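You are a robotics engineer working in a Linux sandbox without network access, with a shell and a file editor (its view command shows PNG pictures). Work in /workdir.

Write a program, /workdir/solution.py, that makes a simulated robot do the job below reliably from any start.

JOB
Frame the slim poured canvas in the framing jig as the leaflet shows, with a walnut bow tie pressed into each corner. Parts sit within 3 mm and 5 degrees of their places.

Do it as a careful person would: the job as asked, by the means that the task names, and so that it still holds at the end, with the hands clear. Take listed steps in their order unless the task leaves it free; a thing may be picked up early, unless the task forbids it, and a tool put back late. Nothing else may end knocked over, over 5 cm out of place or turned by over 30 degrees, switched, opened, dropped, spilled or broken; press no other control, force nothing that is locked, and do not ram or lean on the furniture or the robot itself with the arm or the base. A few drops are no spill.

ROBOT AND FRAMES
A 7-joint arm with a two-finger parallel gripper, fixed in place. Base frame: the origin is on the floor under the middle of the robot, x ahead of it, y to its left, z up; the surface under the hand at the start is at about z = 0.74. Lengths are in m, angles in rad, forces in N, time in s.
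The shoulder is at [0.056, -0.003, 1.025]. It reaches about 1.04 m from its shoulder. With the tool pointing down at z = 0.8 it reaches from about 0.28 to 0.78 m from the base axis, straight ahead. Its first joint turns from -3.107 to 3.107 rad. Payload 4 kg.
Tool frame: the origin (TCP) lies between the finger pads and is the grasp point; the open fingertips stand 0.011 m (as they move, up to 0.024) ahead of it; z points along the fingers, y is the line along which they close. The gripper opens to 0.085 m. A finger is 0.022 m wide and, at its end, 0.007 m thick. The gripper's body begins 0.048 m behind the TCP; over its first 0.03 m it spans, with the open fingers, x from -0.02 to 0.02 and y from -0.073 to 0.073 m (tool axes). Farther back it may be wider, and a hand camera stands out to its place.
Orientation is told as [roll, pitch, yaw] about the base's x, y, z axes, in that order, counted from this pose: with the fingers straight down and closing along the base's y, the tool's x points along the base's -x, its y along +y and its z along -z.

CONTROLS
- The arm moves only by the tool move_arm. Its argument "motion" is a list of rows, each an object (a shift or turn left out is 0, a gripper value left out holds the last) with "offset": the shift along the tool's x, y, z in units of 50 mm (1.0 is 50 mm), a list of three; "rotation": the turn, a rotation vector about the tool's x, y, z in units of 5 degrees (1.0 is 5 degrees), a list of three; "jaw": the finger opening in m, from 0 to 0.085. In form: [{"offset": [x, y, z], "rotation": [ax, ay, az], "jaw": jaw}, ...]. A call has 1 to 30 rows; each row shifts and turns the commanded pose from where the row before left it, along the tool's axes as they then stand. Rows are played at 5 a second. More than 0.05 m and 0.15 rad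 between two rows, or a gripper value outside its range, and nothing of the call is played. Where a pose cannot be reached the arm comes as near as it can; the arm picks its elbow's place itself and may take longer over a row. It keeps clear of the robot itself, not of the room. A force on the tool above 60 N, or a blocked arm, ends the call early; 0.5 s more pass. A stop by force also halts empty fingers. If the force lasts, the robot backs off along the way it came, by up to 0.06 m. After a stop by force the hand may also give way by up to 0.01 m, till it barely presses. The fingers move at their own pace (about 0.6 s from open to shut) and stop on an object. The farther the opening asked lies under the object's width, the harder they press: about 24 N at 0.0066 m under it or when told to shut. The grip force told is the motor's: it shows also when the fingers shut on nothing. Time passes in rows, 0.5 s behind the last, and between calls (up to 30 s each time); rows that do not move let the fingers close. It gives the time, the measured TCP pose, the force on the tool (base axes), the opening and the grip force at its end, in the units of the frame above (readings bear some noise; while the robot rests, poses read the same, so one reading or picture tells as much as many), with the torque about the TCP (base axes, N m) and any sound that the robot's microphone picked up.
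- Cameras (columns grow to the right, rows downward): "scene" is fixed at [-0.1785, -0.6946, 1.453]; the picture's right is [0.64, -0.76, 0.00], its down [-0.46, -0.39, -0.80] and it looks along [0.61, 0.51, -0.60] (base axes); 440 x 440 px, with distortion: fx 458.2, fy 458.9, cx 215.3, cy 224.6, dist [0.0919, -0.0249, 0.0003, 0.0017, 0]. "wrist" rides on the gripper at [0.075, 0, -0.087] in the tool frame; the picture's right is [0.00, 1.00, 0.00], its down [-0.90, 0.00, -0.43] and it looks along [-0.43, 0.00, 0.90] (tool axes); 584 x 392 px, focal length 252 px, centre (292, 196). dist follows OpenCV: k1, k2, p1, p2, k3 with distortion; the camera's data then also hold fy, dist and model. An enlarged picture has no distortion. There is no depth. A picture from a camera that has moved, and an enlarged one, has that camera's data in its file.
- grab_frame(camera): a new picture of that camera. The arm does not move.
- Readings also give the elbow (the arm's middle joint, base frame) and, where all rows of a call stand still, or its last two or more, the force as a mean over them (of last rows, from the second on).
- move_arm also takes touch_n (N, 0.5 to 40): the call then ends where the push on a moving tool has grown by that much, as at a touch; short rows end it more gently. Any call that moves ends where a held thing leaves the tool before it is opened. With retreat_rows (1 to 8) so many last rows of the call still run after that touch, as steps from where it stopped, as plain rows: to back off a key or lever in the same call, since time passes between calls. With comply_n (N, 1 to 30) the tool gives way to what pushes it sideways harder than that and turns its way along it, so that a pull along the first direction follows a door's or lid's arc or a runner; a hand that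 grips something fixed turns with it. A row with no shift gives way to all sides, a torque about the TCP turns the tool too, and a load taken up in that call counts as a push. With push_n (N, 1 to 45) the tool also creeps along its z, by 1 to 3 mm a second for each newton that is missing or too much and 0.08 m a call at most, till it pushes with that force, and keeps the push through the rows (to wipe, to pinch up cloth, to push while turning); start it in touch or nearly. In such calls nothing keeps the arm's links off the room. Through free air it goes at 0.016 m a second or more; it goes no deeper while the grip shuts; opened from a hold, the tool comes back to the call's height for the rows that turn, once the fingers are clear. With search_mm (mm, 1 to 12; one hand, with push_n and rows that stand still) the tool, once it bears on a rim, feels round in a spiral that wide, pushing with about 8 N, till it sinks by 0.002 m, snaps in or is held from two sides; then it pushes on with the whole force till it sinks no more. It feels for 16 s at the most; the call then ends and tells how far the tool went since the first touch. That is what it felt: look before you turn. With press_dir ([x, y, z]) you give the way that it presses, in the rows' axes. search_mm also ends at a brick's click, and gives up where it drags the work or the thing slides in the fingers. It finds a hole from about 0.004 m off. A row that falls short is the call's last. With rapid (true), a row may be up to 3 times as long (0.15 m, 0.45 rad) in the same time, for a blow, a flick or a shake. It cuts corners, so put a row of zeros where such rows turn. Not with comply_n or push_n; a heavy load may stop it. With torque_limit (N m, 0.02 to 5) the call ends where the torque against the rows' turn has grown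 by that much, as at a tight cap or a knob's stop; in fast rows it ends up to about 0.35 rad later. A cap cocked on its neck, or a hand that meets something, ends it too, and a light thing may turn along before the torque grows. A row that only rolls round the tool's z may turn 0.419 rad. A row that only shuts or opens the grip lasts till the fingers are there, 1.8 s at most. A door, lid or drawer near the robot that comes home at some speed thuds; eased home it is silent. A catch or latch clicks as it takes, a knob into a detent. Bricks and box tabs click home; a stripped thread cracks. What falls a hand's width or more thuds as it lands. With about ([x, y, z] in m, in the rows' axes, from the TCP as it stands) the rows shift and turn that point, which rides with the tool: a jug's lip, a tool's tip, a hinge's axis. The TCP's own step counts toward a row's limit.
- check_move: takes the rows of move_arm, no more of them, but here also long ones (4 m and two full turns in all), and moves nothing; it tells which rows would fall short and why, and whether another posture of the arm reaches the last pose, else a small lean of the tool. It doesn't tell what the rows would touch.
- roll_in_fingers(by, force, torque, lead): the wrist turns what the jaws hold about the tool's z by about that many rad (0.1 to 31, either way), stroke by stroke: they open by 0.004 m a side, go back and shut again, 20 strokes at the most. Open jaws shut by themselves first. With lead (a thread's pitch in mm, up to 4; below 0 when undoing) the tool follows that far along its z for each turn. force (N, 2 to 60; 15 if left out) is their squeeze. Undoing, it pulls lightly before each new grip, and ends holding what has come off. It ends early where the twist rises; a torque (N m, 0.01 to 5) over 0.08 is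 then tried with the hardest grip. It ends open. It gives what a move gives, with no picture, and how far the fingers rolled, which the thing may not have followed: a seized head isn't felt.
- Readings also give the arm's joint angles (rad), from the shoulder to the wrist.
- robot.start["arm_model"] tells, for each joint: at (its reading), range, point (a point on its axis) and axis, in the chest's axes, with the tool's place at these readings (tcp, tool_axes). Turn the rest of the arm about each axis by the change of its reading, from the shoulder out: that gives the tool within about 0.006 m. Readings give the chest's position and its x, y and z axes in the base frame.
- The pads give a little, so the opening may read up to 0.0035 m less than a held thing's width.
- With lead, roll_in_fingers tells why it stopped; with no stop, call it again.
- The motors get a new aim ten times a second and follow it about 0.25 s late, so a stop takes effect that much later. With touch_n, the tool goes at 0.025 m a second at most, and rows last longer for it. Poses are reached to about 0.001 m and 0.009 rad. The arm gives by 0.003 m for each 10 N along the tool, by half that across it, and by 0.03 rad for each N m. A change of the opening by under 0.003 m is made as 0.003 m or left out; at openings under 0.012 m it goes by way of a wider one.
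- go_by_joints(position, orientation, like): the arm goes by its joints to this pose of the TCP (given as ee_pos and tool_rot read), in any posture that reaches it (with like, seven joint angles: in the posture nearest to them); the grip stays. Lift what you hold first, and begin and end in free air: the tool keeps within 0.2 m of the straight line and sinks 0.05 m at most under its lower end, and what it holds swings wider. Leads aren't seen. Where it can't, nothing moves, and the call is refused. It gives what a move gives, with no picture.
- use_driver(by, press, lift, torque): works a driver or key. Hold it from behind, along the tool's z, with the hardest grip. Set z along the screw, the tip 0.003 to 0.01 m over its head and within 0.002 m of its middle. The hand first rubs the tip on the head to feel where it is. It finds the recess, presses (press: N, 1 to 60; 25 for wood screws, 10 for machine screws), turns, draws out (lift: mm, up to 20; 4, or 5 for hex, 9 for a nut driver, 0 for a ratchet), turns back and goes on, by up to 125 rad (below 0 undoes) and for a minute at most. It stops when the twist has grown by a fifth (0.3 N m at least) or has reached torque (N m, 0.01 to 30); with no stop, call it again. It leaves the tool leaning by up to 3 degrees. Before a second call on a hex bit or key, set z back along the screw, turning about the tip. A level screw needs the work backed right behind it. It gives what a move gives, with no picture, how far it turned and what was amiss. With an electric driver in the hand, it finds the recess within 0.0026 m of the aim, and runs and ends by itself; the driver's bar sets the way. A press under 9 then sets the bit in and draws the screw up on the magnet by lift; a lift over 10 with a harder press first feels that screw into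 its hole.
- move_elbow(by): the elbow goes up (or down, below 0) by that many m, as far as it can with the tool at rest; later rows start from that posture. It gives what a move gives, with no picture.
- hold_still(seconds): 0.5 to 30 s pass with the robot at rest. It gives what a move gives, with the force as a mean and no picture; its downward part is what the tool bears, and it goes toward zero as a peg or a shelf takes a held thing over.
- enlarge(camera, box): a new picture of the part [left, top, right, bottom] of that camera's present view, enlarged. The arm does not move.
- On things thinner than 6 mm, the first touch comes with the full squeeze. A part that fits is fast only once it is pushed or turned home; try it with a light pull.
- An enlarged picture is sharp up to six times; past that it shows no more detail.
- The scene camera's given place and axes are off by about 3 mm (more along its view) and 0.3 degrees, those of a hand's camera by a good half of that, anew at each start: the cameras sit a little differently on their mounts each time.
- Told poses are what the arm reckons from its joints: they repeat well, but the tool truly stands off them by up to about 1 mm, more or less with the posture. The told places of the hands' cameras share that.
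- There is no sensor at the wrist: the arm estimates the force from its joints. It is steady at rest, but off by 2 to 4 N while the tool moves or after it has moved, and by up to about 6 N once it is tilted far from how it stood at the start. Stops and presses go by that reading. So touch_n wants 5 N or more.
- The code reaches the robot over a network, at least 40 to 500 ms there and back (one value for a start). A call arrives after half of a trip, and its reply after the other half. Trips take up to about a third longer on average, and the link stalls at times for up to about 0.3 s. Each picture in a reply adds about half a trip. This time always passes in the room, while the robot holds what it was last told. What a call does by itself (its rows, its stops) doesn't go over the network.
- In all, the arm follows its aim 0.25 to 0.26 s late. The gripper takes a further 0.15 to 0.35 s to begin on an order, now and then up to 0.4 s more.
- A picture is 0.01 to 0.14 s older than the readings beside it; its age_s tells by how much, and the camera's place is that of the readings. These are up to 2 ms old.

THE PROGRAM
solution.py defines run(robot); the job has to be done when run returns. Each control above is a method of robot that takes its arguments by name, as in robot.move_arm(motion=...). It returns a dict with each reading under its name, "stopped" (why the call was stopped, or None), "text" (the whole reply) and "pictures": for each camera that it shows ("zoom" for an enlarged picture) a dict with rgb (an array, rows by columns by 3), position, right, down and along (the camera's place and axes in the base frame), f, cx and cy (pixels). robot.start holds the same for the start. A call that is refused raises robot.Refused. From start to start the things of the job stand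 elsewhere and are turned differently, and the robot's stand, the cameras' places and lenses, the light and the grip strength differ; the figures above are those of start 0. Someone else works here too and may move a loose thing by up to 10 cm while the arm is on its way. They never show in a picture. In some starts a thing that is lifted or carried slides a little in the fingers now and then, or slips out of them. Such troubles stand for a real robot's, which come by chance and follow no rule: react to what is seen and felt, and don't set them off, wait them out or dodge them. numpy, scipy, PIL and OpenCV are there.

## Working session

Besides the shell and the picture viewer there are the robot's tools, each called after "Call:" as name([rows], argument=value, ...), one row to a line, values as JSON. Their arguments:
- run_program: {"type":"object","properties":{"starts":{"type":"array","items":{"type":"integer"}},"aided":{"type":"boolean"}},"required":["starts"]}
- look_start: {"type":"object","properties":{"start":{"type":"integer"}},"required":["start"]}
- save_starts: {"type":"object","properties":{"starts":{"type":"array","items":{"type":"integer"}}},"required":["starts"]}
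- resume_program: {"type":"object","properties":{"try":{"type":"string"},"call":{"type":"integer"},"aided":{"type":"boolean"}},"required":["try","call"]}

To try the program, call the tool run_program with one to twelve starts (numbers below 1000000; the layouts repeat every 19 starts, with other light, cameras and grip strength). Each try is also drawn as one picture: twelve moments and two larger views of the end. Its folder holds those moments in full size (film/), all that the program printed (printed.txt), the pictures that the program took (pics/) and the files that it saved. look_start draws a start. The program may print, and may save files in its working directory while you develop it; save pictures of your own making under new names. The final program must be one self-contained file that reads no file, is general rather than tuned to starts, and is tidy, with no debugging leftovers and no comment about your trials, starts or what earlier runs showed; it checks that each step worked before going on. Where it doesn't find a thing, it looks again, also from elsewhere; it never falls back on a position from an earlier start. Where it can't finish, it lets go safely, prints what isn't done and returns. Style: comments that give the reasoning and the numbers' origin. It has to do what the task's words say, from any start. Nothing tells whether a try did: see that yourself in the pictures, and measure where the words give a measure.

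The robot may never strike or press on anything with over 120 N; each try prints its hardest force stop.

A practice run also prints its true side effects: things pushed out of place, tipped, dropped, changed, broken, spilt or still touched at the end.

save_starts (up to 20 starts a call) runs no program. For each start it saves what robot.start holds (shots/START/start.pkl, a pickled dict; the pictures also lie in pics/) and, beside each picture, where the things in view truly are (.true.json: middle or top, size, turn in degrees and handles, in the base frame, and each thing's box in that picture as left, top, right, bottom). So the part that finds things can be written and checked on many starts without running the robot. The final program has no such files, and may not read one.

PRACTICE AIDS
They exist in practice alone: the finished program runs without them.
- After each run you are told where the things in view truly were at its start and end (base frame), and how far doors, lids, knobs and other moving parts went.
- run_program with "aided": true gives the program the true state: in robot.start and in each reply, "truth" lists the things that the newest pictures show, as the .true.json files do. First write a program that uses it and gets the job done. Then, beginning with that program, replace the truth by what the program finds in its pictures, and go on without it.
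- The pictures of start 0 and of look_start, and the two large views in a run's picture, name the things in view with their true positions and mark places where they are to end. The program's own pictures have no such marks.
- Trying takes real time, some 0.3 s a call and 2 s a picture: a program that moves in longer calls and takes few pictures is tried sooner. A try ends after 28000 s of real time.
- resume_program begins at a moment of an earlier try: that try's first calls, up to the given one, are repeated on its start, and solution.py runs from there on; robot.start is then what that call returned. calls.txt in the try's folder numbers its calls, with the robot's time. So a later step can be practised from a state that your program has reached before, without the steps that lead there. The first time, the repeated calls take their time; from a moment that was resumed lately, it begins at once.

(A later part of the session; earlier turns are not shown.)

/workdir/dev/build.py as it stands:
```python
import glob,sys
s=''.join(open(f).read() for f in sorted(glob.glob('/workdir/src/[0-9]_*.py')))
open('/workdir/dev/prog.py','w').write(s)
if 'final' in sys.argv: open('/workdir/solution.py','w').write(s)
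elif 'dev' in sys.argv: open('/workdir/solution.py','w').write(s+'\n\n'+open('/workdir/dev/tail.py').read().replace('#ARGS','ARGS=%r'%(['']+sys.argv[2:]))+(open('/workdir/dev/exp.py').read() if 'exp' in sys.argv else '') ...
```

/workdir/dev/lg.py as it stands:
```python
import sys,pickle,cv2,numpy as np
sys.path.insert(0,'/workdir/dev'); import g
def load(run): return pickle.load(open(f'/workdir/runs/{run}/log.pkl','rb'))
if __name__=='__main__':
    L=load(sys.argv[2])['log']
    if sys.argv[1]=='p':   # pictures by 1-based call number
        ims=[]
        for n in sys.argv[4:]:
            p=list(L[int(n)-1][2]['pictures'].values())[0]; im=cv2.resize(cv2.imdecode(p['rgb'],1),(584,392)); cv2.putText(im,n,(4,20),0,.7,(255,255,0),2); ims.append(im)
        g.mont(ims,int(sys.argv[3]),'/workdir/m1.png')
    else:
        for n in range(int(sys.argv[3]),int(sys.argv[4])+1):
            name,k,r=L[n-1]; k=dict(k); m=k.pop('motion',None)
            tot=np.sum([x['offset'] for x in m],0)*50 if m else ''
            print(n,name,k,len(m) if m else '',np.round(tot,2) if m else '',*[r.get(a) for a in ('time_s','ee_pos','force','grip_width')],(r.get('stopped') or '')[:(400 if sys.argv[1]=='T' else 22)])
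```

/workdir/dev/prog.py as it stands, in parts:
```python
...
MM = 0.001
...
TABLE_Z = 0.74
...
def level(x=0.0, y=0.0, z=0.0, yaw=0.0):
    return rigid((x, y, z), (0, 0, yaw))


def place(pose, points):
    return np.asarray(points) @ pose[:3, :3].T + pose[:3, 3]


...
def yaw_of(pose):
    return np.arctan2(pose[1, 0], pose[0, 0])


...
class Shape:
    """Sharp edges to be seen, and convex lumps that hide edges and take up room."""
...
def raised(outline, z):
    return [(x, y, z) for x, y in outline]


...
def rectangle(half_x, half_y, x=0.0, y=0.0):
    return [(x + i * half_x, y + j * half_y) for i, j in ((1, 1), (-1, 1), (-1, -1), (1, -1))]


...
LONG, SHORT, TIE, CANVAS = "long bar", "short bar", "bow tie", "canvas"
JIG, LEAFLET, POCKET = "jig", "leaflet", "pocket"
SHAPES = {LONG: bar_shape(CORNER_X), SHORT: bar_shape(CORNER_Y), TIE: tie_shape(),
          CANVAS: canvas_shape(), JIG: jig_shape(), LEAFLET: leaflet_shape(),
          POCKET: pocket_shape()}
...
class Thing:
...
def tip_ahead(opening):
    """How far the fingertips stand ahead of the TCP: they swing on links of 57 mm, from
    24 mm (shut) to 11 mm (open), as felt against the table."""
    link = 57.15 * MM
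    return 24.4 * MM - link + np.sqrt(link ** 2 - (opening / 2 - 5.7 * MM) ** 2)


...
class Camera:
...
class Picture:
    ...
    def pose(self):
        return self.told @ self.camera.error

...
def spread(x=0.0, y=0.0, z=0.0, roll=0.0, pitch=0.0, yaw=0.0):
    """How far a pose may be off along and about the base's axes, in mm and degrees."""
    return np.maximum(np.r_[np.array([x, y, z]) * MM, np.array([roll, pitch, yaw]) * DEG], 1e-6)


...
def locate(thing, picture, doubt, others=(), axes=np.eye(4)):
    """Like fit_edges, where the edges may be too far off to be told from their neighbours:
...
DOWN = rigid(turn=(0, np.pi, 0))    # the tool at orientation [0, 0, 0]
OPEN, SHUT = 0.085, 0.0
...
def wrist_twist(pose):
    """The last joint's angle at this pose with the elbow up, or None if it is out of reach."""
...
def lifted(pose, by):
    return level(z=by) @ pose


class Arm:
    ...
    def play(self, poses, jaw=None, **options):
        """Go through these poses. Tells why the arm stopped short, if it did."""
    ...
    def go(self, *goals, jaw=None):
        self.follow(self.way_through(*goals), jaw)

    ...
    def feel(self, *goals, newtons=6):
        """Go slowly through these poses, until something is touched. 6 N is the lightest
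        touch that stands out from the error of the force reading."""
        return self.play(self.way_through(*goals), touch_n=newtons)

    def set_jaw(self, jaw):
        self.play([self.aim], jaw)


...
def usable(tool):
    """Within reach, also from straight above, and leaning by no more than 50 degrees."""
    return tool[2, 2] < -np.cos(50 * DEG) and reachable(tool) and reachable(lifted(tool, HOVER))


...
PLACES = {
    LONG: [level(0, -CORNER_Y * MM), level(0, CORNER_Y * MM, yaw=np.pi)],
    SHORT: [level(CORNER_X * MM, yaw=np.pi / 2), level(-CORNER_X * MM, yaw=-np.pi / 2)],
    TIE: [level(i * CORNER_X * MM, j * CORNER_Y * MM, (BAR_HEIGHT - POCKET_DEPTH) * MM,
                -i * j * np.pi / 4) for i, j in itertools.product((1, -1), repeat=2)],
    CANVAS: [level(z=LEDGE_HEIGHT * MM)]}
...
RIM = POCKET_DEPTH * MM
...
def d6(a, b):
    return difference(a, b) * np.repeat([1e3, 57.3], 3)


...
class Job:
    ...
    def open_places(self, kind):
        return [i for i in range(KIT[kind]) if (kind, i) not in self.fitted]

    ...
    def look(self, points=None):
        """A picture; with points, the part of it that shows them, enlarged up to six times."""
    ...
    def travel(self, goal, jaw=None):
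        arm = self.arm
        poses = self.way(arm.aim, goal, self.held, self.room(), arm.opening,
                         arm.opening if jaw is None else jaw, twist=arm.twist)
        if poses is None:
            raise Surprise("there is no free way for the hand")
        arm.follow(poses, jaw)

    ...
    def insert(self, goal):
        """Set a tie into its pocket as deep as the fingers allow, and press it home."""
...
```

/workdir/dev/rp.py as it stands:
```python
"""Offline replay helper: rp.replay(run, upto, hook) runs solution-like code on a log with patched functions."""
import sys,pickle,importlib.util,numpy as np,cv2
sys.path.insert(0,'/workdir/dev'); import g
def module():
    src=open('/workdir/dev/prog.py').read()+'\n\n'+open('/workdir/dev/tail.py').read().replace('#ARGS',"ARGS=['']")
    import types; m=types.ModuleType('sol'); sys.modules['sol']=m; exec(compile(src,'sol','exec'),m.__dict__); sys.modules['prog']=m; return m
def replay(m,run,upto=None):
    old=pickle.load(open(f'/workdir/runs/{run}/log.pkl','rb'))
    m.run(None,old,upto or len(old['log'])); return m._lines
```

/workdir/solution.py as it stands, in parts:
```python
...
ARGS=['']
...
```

View /workdir/m1.png

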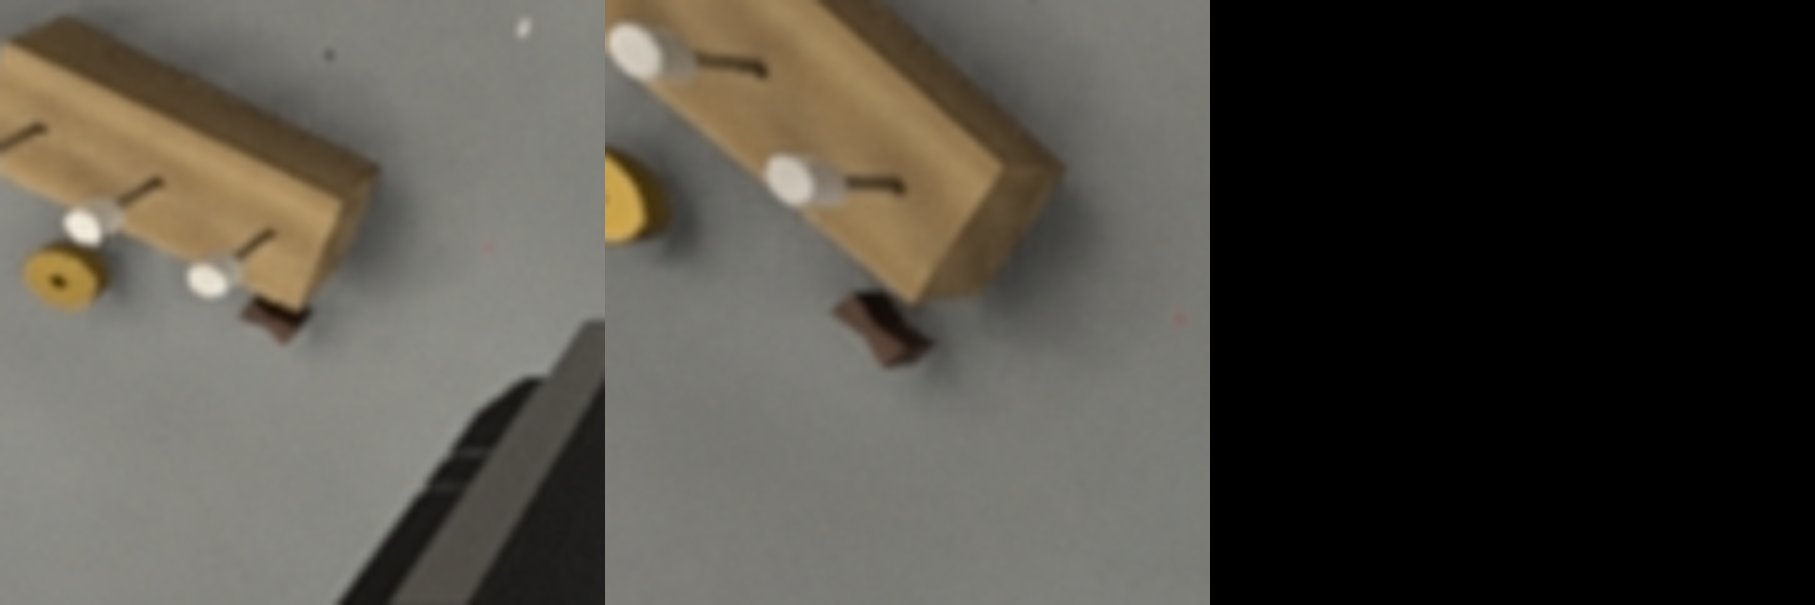

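```bash
cd /workdir
cat > dev/tail.py <<'E'
# ---- development only: record calls and state snapshots; replay or resume ----
#ARGS
import pickle as _pk, time as _time, traceback as _tb, os as _os
_lines=[]; _snaps={}
def _fmt(a):
    if isinstance(a,np.ndarray): return '['+' '.join('%.2f'%v for v in a.ravel())+']'
    if isinstance(a,(float,np.floating)): return '%.2f'%a
    return str(a)[:110]
def note(*a): _lines.append('%d '%(len(_REC.log)+_REC.base)+' '.join(map(_fmt,a)))
def _pack(r):
    r=dict(r)
    if r.get('pictures'): r['pictures']={k:{**p,'rgb':cv2.imencode('.png',np.asarray(p['rgb']))[1]} for k,p in r['pictures'].items()}
    return r
def _unpack(r):
    r=dict(r)
    if r.get('pictures'): r['pictures']={k:{**p,'rgb':cv2.imdecode(p['rgb'],1)} for k,p in r['pictures'].items()}
    return r
class _Rec:
    def __init__(s,robot,old=None,upto=0):
        s.r=robot; s.log=[]; s.old=old; s.upto=upto; s.base=0
        s.start=_unpack(old['start']) if old else robot.start
        s.Refused=robot.Refused if robot else KeyError
    def __getattr__(s,name):
        def call(**k):
            n=len(s.log)
            if n<s.upto:
                assert s.old['log'][n][0]==name,(n,name,s.old['log'][n][0])
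                s.log.append(s.old['log'][n]); return _unpack(s.old['log'][n][2])
            if s.r is None: raise SystemExit
            r=getattr(s.r,name)(**k); s.log.append((name,k,_pack(r))); return r
        return call
def _snap(J,tag):
    t=lambda x:x and (x.kind,x.pose.copy())
    _snaps.setdefault(len(_REC.log)+_REC.base,dict(tag=tag,camera=(J.camera.mount,J.camera.error.copy(),J.camera.grey),jig=t(J.jig),leaflet=t(J.leaflet),held=t(J.held),
        loose=[t(x) for x in J.loose],fitted={k:t(x) for k,x in J.fitted.items()},clutter=J.clutter.astype('f4'),on_table=list(J.on_table),
        arm=dict(aim=J.arm.aim,pose=J.arm.pose,jaw=J.arm.jaw,opening=J.arm.opening,twist=J.arm.twist)))
def _restore(J,s):
    t=lambda x:x and Thing(*x)
    J.camera=Camera(*s['camera']); J.jig,J.leaflet,J.held=t(s['jig']),t(s['leaflet']),t(s['held']); J.loose=[t(x) for x in s['loose']]
    J.fitted={k:t(x) for k,x in s['fitted'].items()}; J.clutter=s['clutter']; J.on_table=list(s['on_table']); J.arm.__dict__.update(s['arm']); J.sure=s['tag']!='survey'
def _wrap(name):
    f=getattr(Job,name)
    def w(J,*a,**k): _snap(J,name); return f(J,*a,**k)
    setattr(Job,name,w)
_wrap('survey'); _wrap('plan')
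def _main(J): J.run()
def run(robot,old=None,upto=0):
    global _REC
    snap=None
    if old is None and 'snap' in ARGS:
        i=ARGS.index('snap'); old=_pk.load(open(f'/workdir/runs/{ARGS[i+1]}/log.pkl','rb')); snap=(ARGS[i+1],int(ARGS[i+2]))
    elif old is not None: snap=old.get('snap')
    _REC=_Rec(robot,old,upto); t=_time.process_time()
    try:
        J=Job(_REC)
        if snap: _restore(J,_pk.load(open(f'/workdir/runs/{snap[0]}/snaps.pkl','rb'))[snap[1]]); _REC.base=snap[1]
        _main(J)
    except SystemExit: pass
    except BaseException: _lines.append(_tb.format_exc()); print(_tb.format_exc()[-700:])
    if robot:
        _pk.dump({'start':_pack(_REC.start),'log':_REC.log,'snap':snap},open('log.pkl','wb')); _pk.dump(_snaps,open('snaps.pkl','wb'))
        open('notes.txt','w').write('\n'.join(_lines)+'\n')
        print('calls',len(_REC.log),'cpu',round(_time.process_time()-t),'surprises',sum('SURPRISE' in l for l in _lines))
E
cat > dev/mksnap.py <<'E'
import sys,pickle; sys.path.insert(0,'dev'); import rp
for run in sys.argv[1:]:
    m=rp.module(); rp.replay(m,run); pickle.dump(m._snaps,open(f'runs/{run}/snaps.pkl','wb')); print(run,[(k,v['tag'][0]) for k,v in m._snaps.items()])
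E
python dev/build.py; python dev/mksnap.py 015_start1 015_start2 015_start4 2>/dev/null & python dev/mksnap.py 015_start5 015_start6 015_start7 2>/dev/null; wait; for r in 015_start5 015_start6; do grep "left the tool" runs/$r/notes.txt | cut -d' ' -f1 | while read n; do python dev/lg.py t $r $n $n; done; done
```

```text
fitted 9 troubles 1
015_start1 [(0, 's'), (26, 'p'), (41, 'p'), (57, 'p'), (75, 'p'), (97, 'p'), (123, 'p'), (145, 'p'), (156, 'p'), (178, 'p'), (181, 's'), (201, 'p'), (212, 'p'), (234, 'p')]
fitted 9 troubles 1
015_start2 [(0, 's'), (26, 'p'), (44, 'p'), (62, 'p'), (78, 'p'), (99, 'p'), (121, 'p'), (145, 'p'), (166, 'p'), (188, 'p'), (198, 's'), (218, 'p'), (230, 'p')]
fitted 6 troubles 5
015_start4 [(0, 's'), (26, 'p'), (44, 'p'), (62, 'p'), (80, 'p'), (109, 's'), (129, 'p'), (147, 'p'), (169, 'p'), (189, 'p'), (200, 's'), (220, 'p'), (294, 's'), (314, 'p'), (336, 's'), (356, 'p')]
fitted 6 troubles 5
015_start5 [(0, 's'), (26, 'p'), (42, 'p'), (53, 's'), (73, 'p'), (91, 'p'), (101, 's'), (121, 'p'), (138, 'p'), (155, 'p'), (177, 'p'), (182, 's'), (202, 'p'), (223, 'p'), (234, 's'), (254, 'p')]
fitted 9 troubles 3
015_start6 [(0, 's'), (26, 'p'), (36, 's'), (56, 'p'), (72, 'p'), (87, 'p'), (103, 'p'), (114, 'p'), (130, 'p'), (152, 'p'), (172, 'p'), (192, 'p'), (203, 'p'), (223, 'p'), (233, 's'), (253, 'p'), (264, 's'), (284, 'p')]
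fitted 8 troubles 5
015_start7 [(0, 's'), (26, 'p'), (36, 's'), (56, 'p'), (73, 'p'), (91, 'p'), (117, 'p'), (128, 'p'), (156, 's'), (176, 'p'), (193, 'p'), (221, 'p'), (226, 's'), (246, 'p'), (265, 'p'), (287, 'p'), (309, 'p'), (311, 'p'), (322, 's'), (342, 'p')]
50 move_arm {} 24 [ 12.92 300.13  -1.38] 86.3 [0.6663, 0.0519, 0.8232] [-1.7, -0.4, -0.5] 0.0 stopped in row 11: the
98 move_arm {} 3 [ -0.   0. -50.] 160.1 [0.4105, -0.1902, 0.8216] [-1.6, 0.4, -1.0] 0.0 stopped in row 3: the 
231 move_arm {} 8 [-173.16  -80.95  -99.52] 354.6 [0.5971, -0.3543, 0.819] [-0.6, -0.5, -1.0] 0.0 stopped in row 8: the 
33 move_arm {} 3 [ -0.  -0. -50.] 69.9 [0.608, 0.0076, 0.8213] [0.2, -0.3, 1.6] 0.0211 stopped in row 3: the 
230 move_arm {} 3 [  0.   0. -50.] 450.5 [0.5604, 0.1266, 0.8228] [1.1, -1.2, 0.1] 0.0299 stopped in row 3: the 
261 move_arm {} 10 [-230.65  146.44   -6.64] 505.9 [0.5752, -0.0354, 0.8274] [1.4, 0.7, -0.8] 0.0 stopped in row 5: the 
```

```bash
cd /workdir; cat > dev/exp.py <<'E'
def corners(J):
    x,y=J.jig.pose[:2,3]
    J.travel(level(x,y,TABLE_Z+.17,yaw_of(J.jig.pose)+(np.pi if J.arm.twist<0 else 0)*0)@DOWN@level(x=.03),OPEN)
    out={}
    for i in J.open_places(TIE):
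        goal=J.jig.pose@PLACES[TIE][i]
        p=J.look(place(goal,raised(rectangle(.02,.02),RIM)))
        h=[locate(Thing(POCKET,goal@level(yaw=a)),p,spread(1.2,1.2)) for a in (0,np.pi)]
        d=[d6(goal,f.pose)[:2] for f in h]; out[i]=(d[0]+d[1])/2
        print(i,'%.2f %.2f'%(h[0].support,h[1].support),'gap/offset',(d[0]-d[1]).round(2),'mid',out[i].round(2))
    return out
def clamp(J,i):
    arm=J.arm; p=PLACES[TIE][i][:2,3]; out=np.arctan2(*np.sign(p)[::-1])
    tools=[J.jig.pose@level(*p,11*MM,out)@level(x=-5.5*MM,yaw=a)@DOWN@level(z=-tip_ahead(.056)) for a in (np.pi/2,-np.pi/2)]
    tool=min((t for t in tools if usable(t)),key=lambda t:abs(wrist_twist(t)))
    J.travel(lifted(tool,.035),jaw=.068); print(arm.feel(tool)); arm.set_jaw(SHUT); arm.play([arm.aim]*2); print('clamp',i,arm.opening,arm.force,d6(tool,arm.pose).round(2)); J.look()
    arm.set_jaw(.068); arm.go(lifted(tool,.04))
def _main(J):
    corners(J); clamp(J,0); corners(J); clamp(J,2); corners(J); clamp(J,0); corners(J)
E
python dev/build.py dev snap 015_start4 189 exp
```

```text
(no output)
```

Call:
resume_program(try="015_start4", call=189)

```text
start 4: the program ran to its end; ended at 411 s after 33 calls; force stops 0; side effects: none; picture: runs/016_start4/film.png
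truly, at the start (base frame, m): long frame bar middle [0.371, 0.21, 0.749], turned -129.0 degrees; short frame bar middle [0.452, 0.002, 0.749], turned -100.0 degrees; long frame bar middle [0.522, 0.247, 0.749], turned -87.0 degrees; short frame bar middle [0.616, -0.278, 0.749], turned -135.0 degrees; walnut bow tie middle [0.444, -0.344, 0.747], turned -58.0 degrees; walnut bow tie middle [0.728, -0.413, 0.747], turned 133.0 degrees; walnut bow tie middle [0.336, -0.113, 0.747], turned 104.0 degrees; walnut bow tie middle [0.626, -0.377, 0.747], turned 144.0 degrees; slim poured canvas middle [0.81, 0.254, 0.75], turned 1.0 degrees; comb tine middle [0.616, -0.526, 0.773], turned -90.0 degrees; comb tine middle [0.615, -0.566, 0.773], turned -90.0 degrees; tine holder middle [0.615, -0.565, 0.754], turned -92.0 degrees; comb tine middle [0.613, -0.606, 0.773], turned -90.0 degrees
truly, at the end (base frame, m): long frame bar middle [0.555, -0.032, 0.761], turned -90.0 degrees; short frame bar middle [0.596, 0.063, 0.761], turned 180.0 degrees; long frame bar middle [0.635, -0.03, 0.761], turned 90.0 degrees; short frame bar middle [0.596, -0.124, 0.761], turned 0.0 degrees; walnut bow tie middle [0.642, -0.129, 0.765], turned -135.0 degrees; walnut bow tie middle [0.728, -0.413, 0.747], turned 133.0 degrees; walnut bow tie middle [0.642, 0.069, 0.765], turned -46.0 degrees; walnut bow tie middle [0.626, -0.377, 0.747], turned 144.0 degrees; slim poured canvas middle [0.81, 0.254, 0.75], turned 1.0 degrees; frame leaflet middle [0.854, -0.107, 0.873], turned -84.0 degrees
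0 1.00 1.00 gap/offset [ 0.   -2.02] mid [1.21 0.9 ]
2 1.00 1.00 gap/offset [ 2.59 -1.  ] mid [ 0.58 -0.59]
None
clamp 0 0.0544 [-1.3 -2.   2.4] [-0.34  0.38 -0.93 -0.11  0.23 -0.38]
0 1.00 1.00 gap/offset [2.68 0.68] mid [ 0.36 -0.42]
2 1.00 1.00 gap/offset [0.01 1.81] mid [-0.78  0.16]
None
clamp 2 0.0544 [-3.5  0.   2.6] [ 0.36  0.19 -0.33  0.23 -0.12 -0.3 ]
0 1.00 1.00 gap/offset [-0.01 -2.1 ] mid [1.53 0.9 ]
2 1.00 1.00 gap/offset [ 2.79 -0.51] mid [ 0.46 -1.16]
None
clamp 0 0.0544 [-0.4 -0.9  1.6] [-0.41  0.59 -2.03  0.    0.23 -0.2 ]
0 1.00 1.00 gap/offset [2.88 0.75] mid [ 0.1  -0.58]
2 1.00 1.00 gap/offset [0.03 2.15] mid [-1.01  0.39]
calls 33 cpu 1 surprises 0
```

```bash
cd /workdir; sed -n '/^188 MOVE/,/^230 /p' runs/015_start2/notes.txt | cut -c1-150; python dev/lg.py t 015_start2 189 198;python dev/lg.py t 015_start2 219 230; python dev/lg.py p 015_start2 2 191 194 221 224
```

```text
188 MOVE canvas None [736.51 467.12] -> [568.25 413.16] skew 15.00 lean 30.00 cost 2.75
191 look canvas 0.73 391 [0.31 -0.87 0.14]
194 look canvas 0.62 456 [-0.35 0.40 0.02]
195 grip 57.60 [-2.45 0.14 -2.32 0.25 -0.20 -0.25]
195 SURPRISE the fingers missed the canvas
218 survey 18747 c[0.738 0.466]
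218 MOVE canvas None [738.41 465.50] -> [566.52 415.29] skew 0.00 lean 45.00 cost 2.25
221 look canvas 0.68 299 [-0.26 -1.05 0.01]
224 look canvas 0.59 454 [1.62 -0.31 -0.32]
225 grip 53.90 [1.35 0.60 -1.32 -0.20 0.02 -0.48]
228 down stopped in row 2: th [0.42 0.02 4.03]
230 MOVE canvas 0 [566.52 415.29] -> [544.77 170.49] skew 0.00 lean 0.00 cost 0.00
189 move_arm {} 30 [38.31 30.35  8.05] 320.8 [0.5953, 0.3747, 0.8165] [-0.7, -1.3, -2.6] 0.0851 
190 move_arm {} 6 [-104.3   121.49   27.95] 322.9 [0.7284, 0.4683, 0.8155] [-0.6, 0.7, -1.7] 0.0851 
191 enlarge {'camera': 'wrist', 'box': [144, 0, 523, 255]}   None None None None 
192 move_arm {} 2 [ 4.6  -0.5   5.94] 324.7 [0.7266, 0.4684, 0.8094] [0.0, -0.8, 0.4] 0.0759 
193 move_arm {'touch_n': 6} 2 [20.   -0.   34.64] 327.1 [0.7272, 0.4677, 0.7686] [0.3, 1.0, 0.6] 0.0759 
194 enlarge {'camera': 'wrist', 'box': [168, 50, 544, 303]}   None None None None 
195 move_arm {} 1 [ 0. -0.  0.] 329.8 [0.7281, 0.4685, 0.7713] [-1.5, -0.5, 4.3] 0.0576 
196 move_arm {} 3 [ 0. -0.  0.] 331.2 [0.7281, 0.4685, 0.7713] [-1.2, 0.0, 4.2] 0.0576 
197 move_arm {} 1 [ 0. -0.  0.] 332.6 [0.7274, 0.4676, 0.768] [-1.9, 2.0, -0.4] 0.07 
198 move_arm {} 3 [-30.97   0.   -53.64] 334.1 [0.7271, 0.4679, 0.8306] [0.1, -0.6, -1.6] 0.07 
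219 move_arm {} 30 [758.43 342.08 267.97] 372.4 [0.6332, 0.4062, 0.8198] [-1.2, -0.1, -0.4] 0.0851 
220 move_arm {} 5 [-52.82  92.94  29.19] 374.2 [0.7238, 0.4711, 0.8192] [-3.9, 0.5, 1.2] 0.0851 
221 enlarge {'camera': 'wrist', 'box': [136, 0, 462, 219]}   None None None None 
222 move_arm {} 2 [ 8.37 -0.95  8.72] 376.9 [0.7233, 0.471, 0.8078] [-2.3, -0.5, 0.9] 0.068 
223 move_arm {'touch_n': 6} 2 [28.28 -0.   28.28] 379.3 [0.7234, 0.4702, 0.7663] [-0.6, 0.2, 0.5] 0.068 
224 enlarge {'camera': 'wrist', 'box': [165, 104, 440, 288]}   None None None None 
225 move_arm {} 1 [-0.  0.  0.] 382.0 [0.7236, 0.4706, 0.7671] [-1.8, -1.1, -0.5] 0.0539 
226 move_arm {} 3 [-35.36   0.   -35.36] 383.5 [0.7238, 0.4702, 0.8166] [-2.0, 0.1, -0.6] 0.0539 
227 move_arm {} 7 [ 101.33 -108.53 -101.27] 385.8 [0.5509, 0.4209, 0.8169] [-1.6, 0.6, -0.8] 0.0539 
228 move_arm {'touch_n': 6} 2 [38.17  0.   38.2 ] 388.9 [0.5509, 0.4215, 0.771] [-1.4, 0.0, 0.1] 0.0539 stopped in row 2: the 
229 move_arm {} 1 [ 0. -0. -0.] 390.4 [0.551, 0.421, 0.7706] [-2.4, -0.1, -0.9] 0.066 
230 move_arm {} 3 [-35.34  -0.   -35.37] 391.8 [0.5507, 0.4207, 0.8209] [-1.9, 0.8, -1.0] 0.066 
```

View /workdir/m1.png

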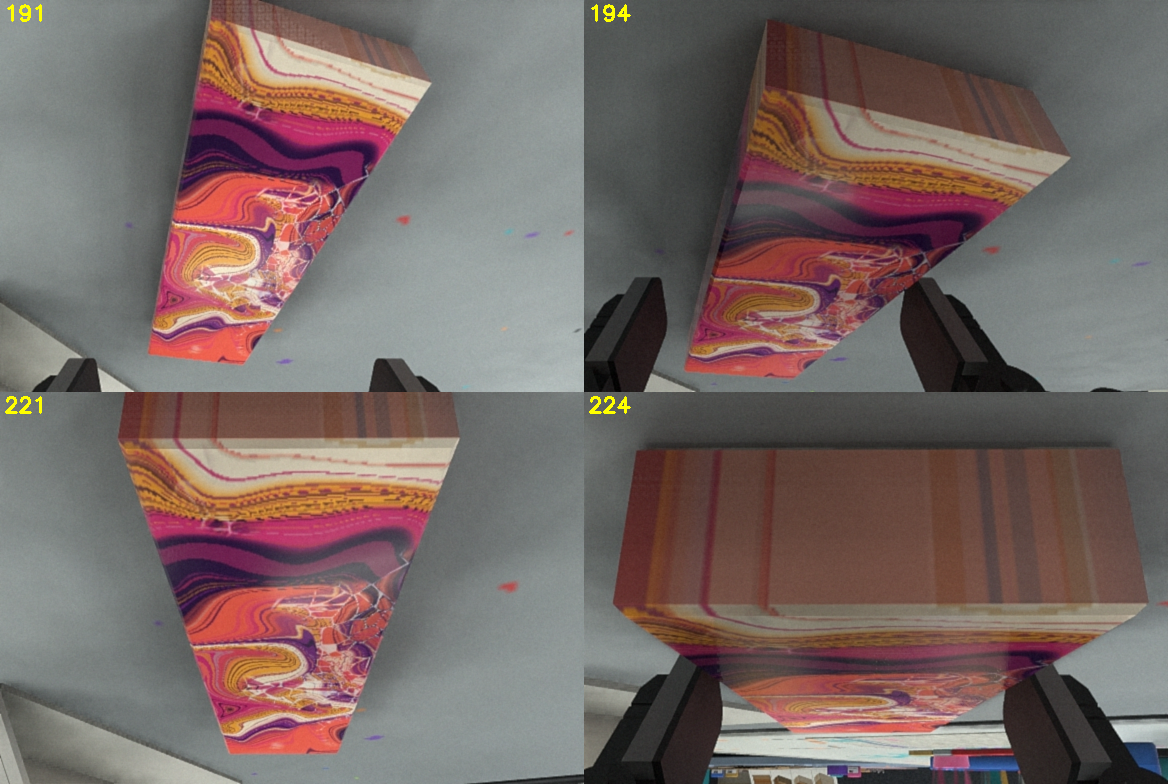

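```bash
cd /workdir; cat >> dev/rp.py <<'E'
def pic(P,run,n,opening=None):
    """Picture of call n (1-based, absolute) and the snapshot before it."""
    import lg
    D=lg.load(run); S=pickle.load(open(f'/workdir/runs/{run}/snaps.pkl','rb')); base=D['snap'][1] if D.get('snap') else 0
    s=S[max([k for k in S if k<n and S[k]['camera'][2] is not None] or [min(k for k in S if S[k]['camera'][2] is not None)])]
    L=D['log']; p=dict(list(L[n-base-1][2]['pictures'].values())[0]); p['rgb']=cv2.imdecode(p['rgb'],1)
    if opening is None: opening=[r['grip_width'] for _,_,r in L[:n-base] if r.get('grip_width') is not None][-1]
    return P.Picture(p,P.Camera(*s['camera']),opening),s
E
cat > dev/t_can3.py <<'E'
import sys,glob; sys.path.insert(0,'dev'); import g,rp,pickle,numpy as np
from prog import *
import prog
np.set_printoptions(precision=2)
C=[]
for run,ns in (('015_start2',(191,194)),('015_start2',(221,224)),('015_start1',(236,239)),('015_start7',(313,316))):
    try:
        ps=[rp.pic(prog,run,n) for n in ns]; C.append(([p for p,_ in ps],[Thing(*t) for t in ps[0][1]['loose'] if t[0]==CANVAS][0]))
    except Exception as e: print(run,ns,e)
for w,h,foot in ((0,.01,0),(.8,.8,0),(1,1,0),(1.2,1.2,0),(1.5,1.5,0),(1,1,1),(1.2,1.2,1),(1.5,1.5,1)):
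    R=[raised(rectangle(80-w*foot,27-w*foot),0)]+[raised(rectangle(80,27),h)]*foot+[raised(rectangle(80,27),20-h),raised(rectangle(80-w,27-w),20)]
    SHAPES[CANVAS]=Shape(sum(map(loop,R),[])+list(zip(R[-3],R[-2])),[sum(R,[])]); o=[]
    for ps,t in C:
        for p in ps: o.append(locate(t,p,spread(3,3,.3,yaw=2)).support)
    z=[]
    for f in sorted(glob.glob('runs/015*/held.pkl')):
      for n,k,pose,shot,cam in pickle.load(open(f,'rb')):
        if k==CANVAS: b=locate(Thing(k,pose),Picture(shot,Camera(*cam),.054),spread(6,.5,2.5,.3,4,.5),axes=Picture(shot,Camera(*cam),.054).tool); z+=[b.support,*d6(pose,b.pose)[[0,2]]]
    print(w,h,foot,np.array(o),np.array(z))
E
python dev/t_can3.py
```

```text
0 0.01 0 [0.84 0.87 0.9  0.65 0.95 0.88 0.92 0.82] [ 0.82  5.63 -1.22  0.96 -0.34 -2.53  0.97 -0.48  5.07]
0.8 0.8 0 [0.64 0.72 0.65 0.8  0.82 0.93 0.87 0.53] [ 0.87  0.17  0.16  0.81  0.33 -0.39  0.8  -1.37  6.62]
1 1 0 [0.59 0.82 0.95 0.94 0.78 0.91 0.84 0.52] [ 0.75  0.21  0.43  0.86  0.39 -0.05  0.82 -0.97  6.91]
1.2 1.2 0 [0.72 0.67 0.7  0.64 0.76 0.85 0.84 0.69] [ 0.79  0.1   1.05  0.87  0.3   0.65  0.78 -0.94  7.33]
1.5 1.5 0 [0.63 0.79 0.7  0.75 0.65 0.6  0.68 0.57] [ 0.78  1.18  1.05  0.84  0.04  1.11  0.5  -1.8   6.71]
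1 1 1 [0.86 0.94 0.95 0.93 0.79 0.91 0.84 0.52] [ 0.74  0.34  0.45  0.86  0.39 -0.05  0.82 -0.97  6.91]
1.2 1.2 1 [0.82 0.8  0.7  0.62 0.75 0.85 0.84 0.69] [ 0.8   0.18  1.19  0.87  0.3   0.65  0.78 -0.94  7.32]
1.5 1.5 1 [0.52 0.68 0.7  0.5  0.66 0.59 0.68 0.57] [ 0.78  1.12  1.12  0.84  0.04  1.11  0.51 -1.61  7.24]
```

```bash
cd /workdir; for k in "bow tie" canvas "short bar" "long bar"; do echo "$k:"; cat runs/015*/notes.txt | grep " look $k" | sed "s/.* look $k //" | awk '{printf "%s ",$1} END {print ""}'; done; grep -B1 "not where" runs/015*/notes.txt | cut -c1-110; python dev/lg.py p 015_start5 2 254 257 2>/dev/null || python dev/lg.py p 015_start5 2 257 253
```

```text
bow tie:
0.86 0.69 0.86 0.76 0.78 0.67 0.87 0.79 1.00 0.84 0.87 0.79 0.87 0.79 0.85 0.77 0.87 0.73 0.87 0.79 0.88 0.79 0.86 0.79 0.88 0.78 0.85 0.72 0.87 0.78 0.00 0.87 0.77 0.00 0.87 0.80 0.94 0.97 0.35 0.84 0.78 0.87 0.79 0.87 0.74 0.98 0.94 0.85 0.78 0.87 0.60 0.20 0.86 0.78 0.86 0.69 0.90 0.70 
canvas:
0.89 0.81 0.73 0.62 0.68 0.59 0.87 0.84 0.88 0.62 0.85 0.62 0.80 0.62 0.94 0.89 0.66 
short bar:
0.99 0.98 0.99 0.96 1.00 0.99 0.98 1.00 0.99 0.98 1.00 1.00 1.00 0.99 0.99 1.00 0.99 1.00 0.99 1.00 0.97 1.00 1.00 0.96 0.98 1.00 1.00 0.99 1.00 0.89 0.98 0.99 0.98 1.00 
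long bar:
0.99 1.00 1.00 1.00 1.00 1.00 1.00 0.99 1.00 0.99 1.00 1.00 1.00 0.99 1.00 1.00 1.00 1.00 1.00 1.00 1.00 1.00 1.00 0.99 1.00 1.00 1.00 1.00 1.00 1.00 
runs/015_start4/notes.txt-358 look bow tie 0.00 346 [3.21 -0.97 -0.00]
runs/015_start4/notes.txt:358 SURPRISE the bow tie is not where it was
--
runs/015_start5/notes.txt-179 look bow tie 0.00 341 [0.03 2.22 -0.00]
runs/015_start5/notes.txt:179 SURPRISE the bow tie is not where it was
--
runs/015_start5/notes.txt-257 look bow tie 0.35 333 [-0.21 -3.85 3.95]
runs/015_start5/notes.txt:257 SURPRISE the bow tie is not where it was
--
runs/015_start7/notes.txt-223 look bow tie 0.20 338 [-1.27 -2.07 2.22]
runs/015_start7/notes.txt:223 SURPRISE the bow tie is not where it was
```

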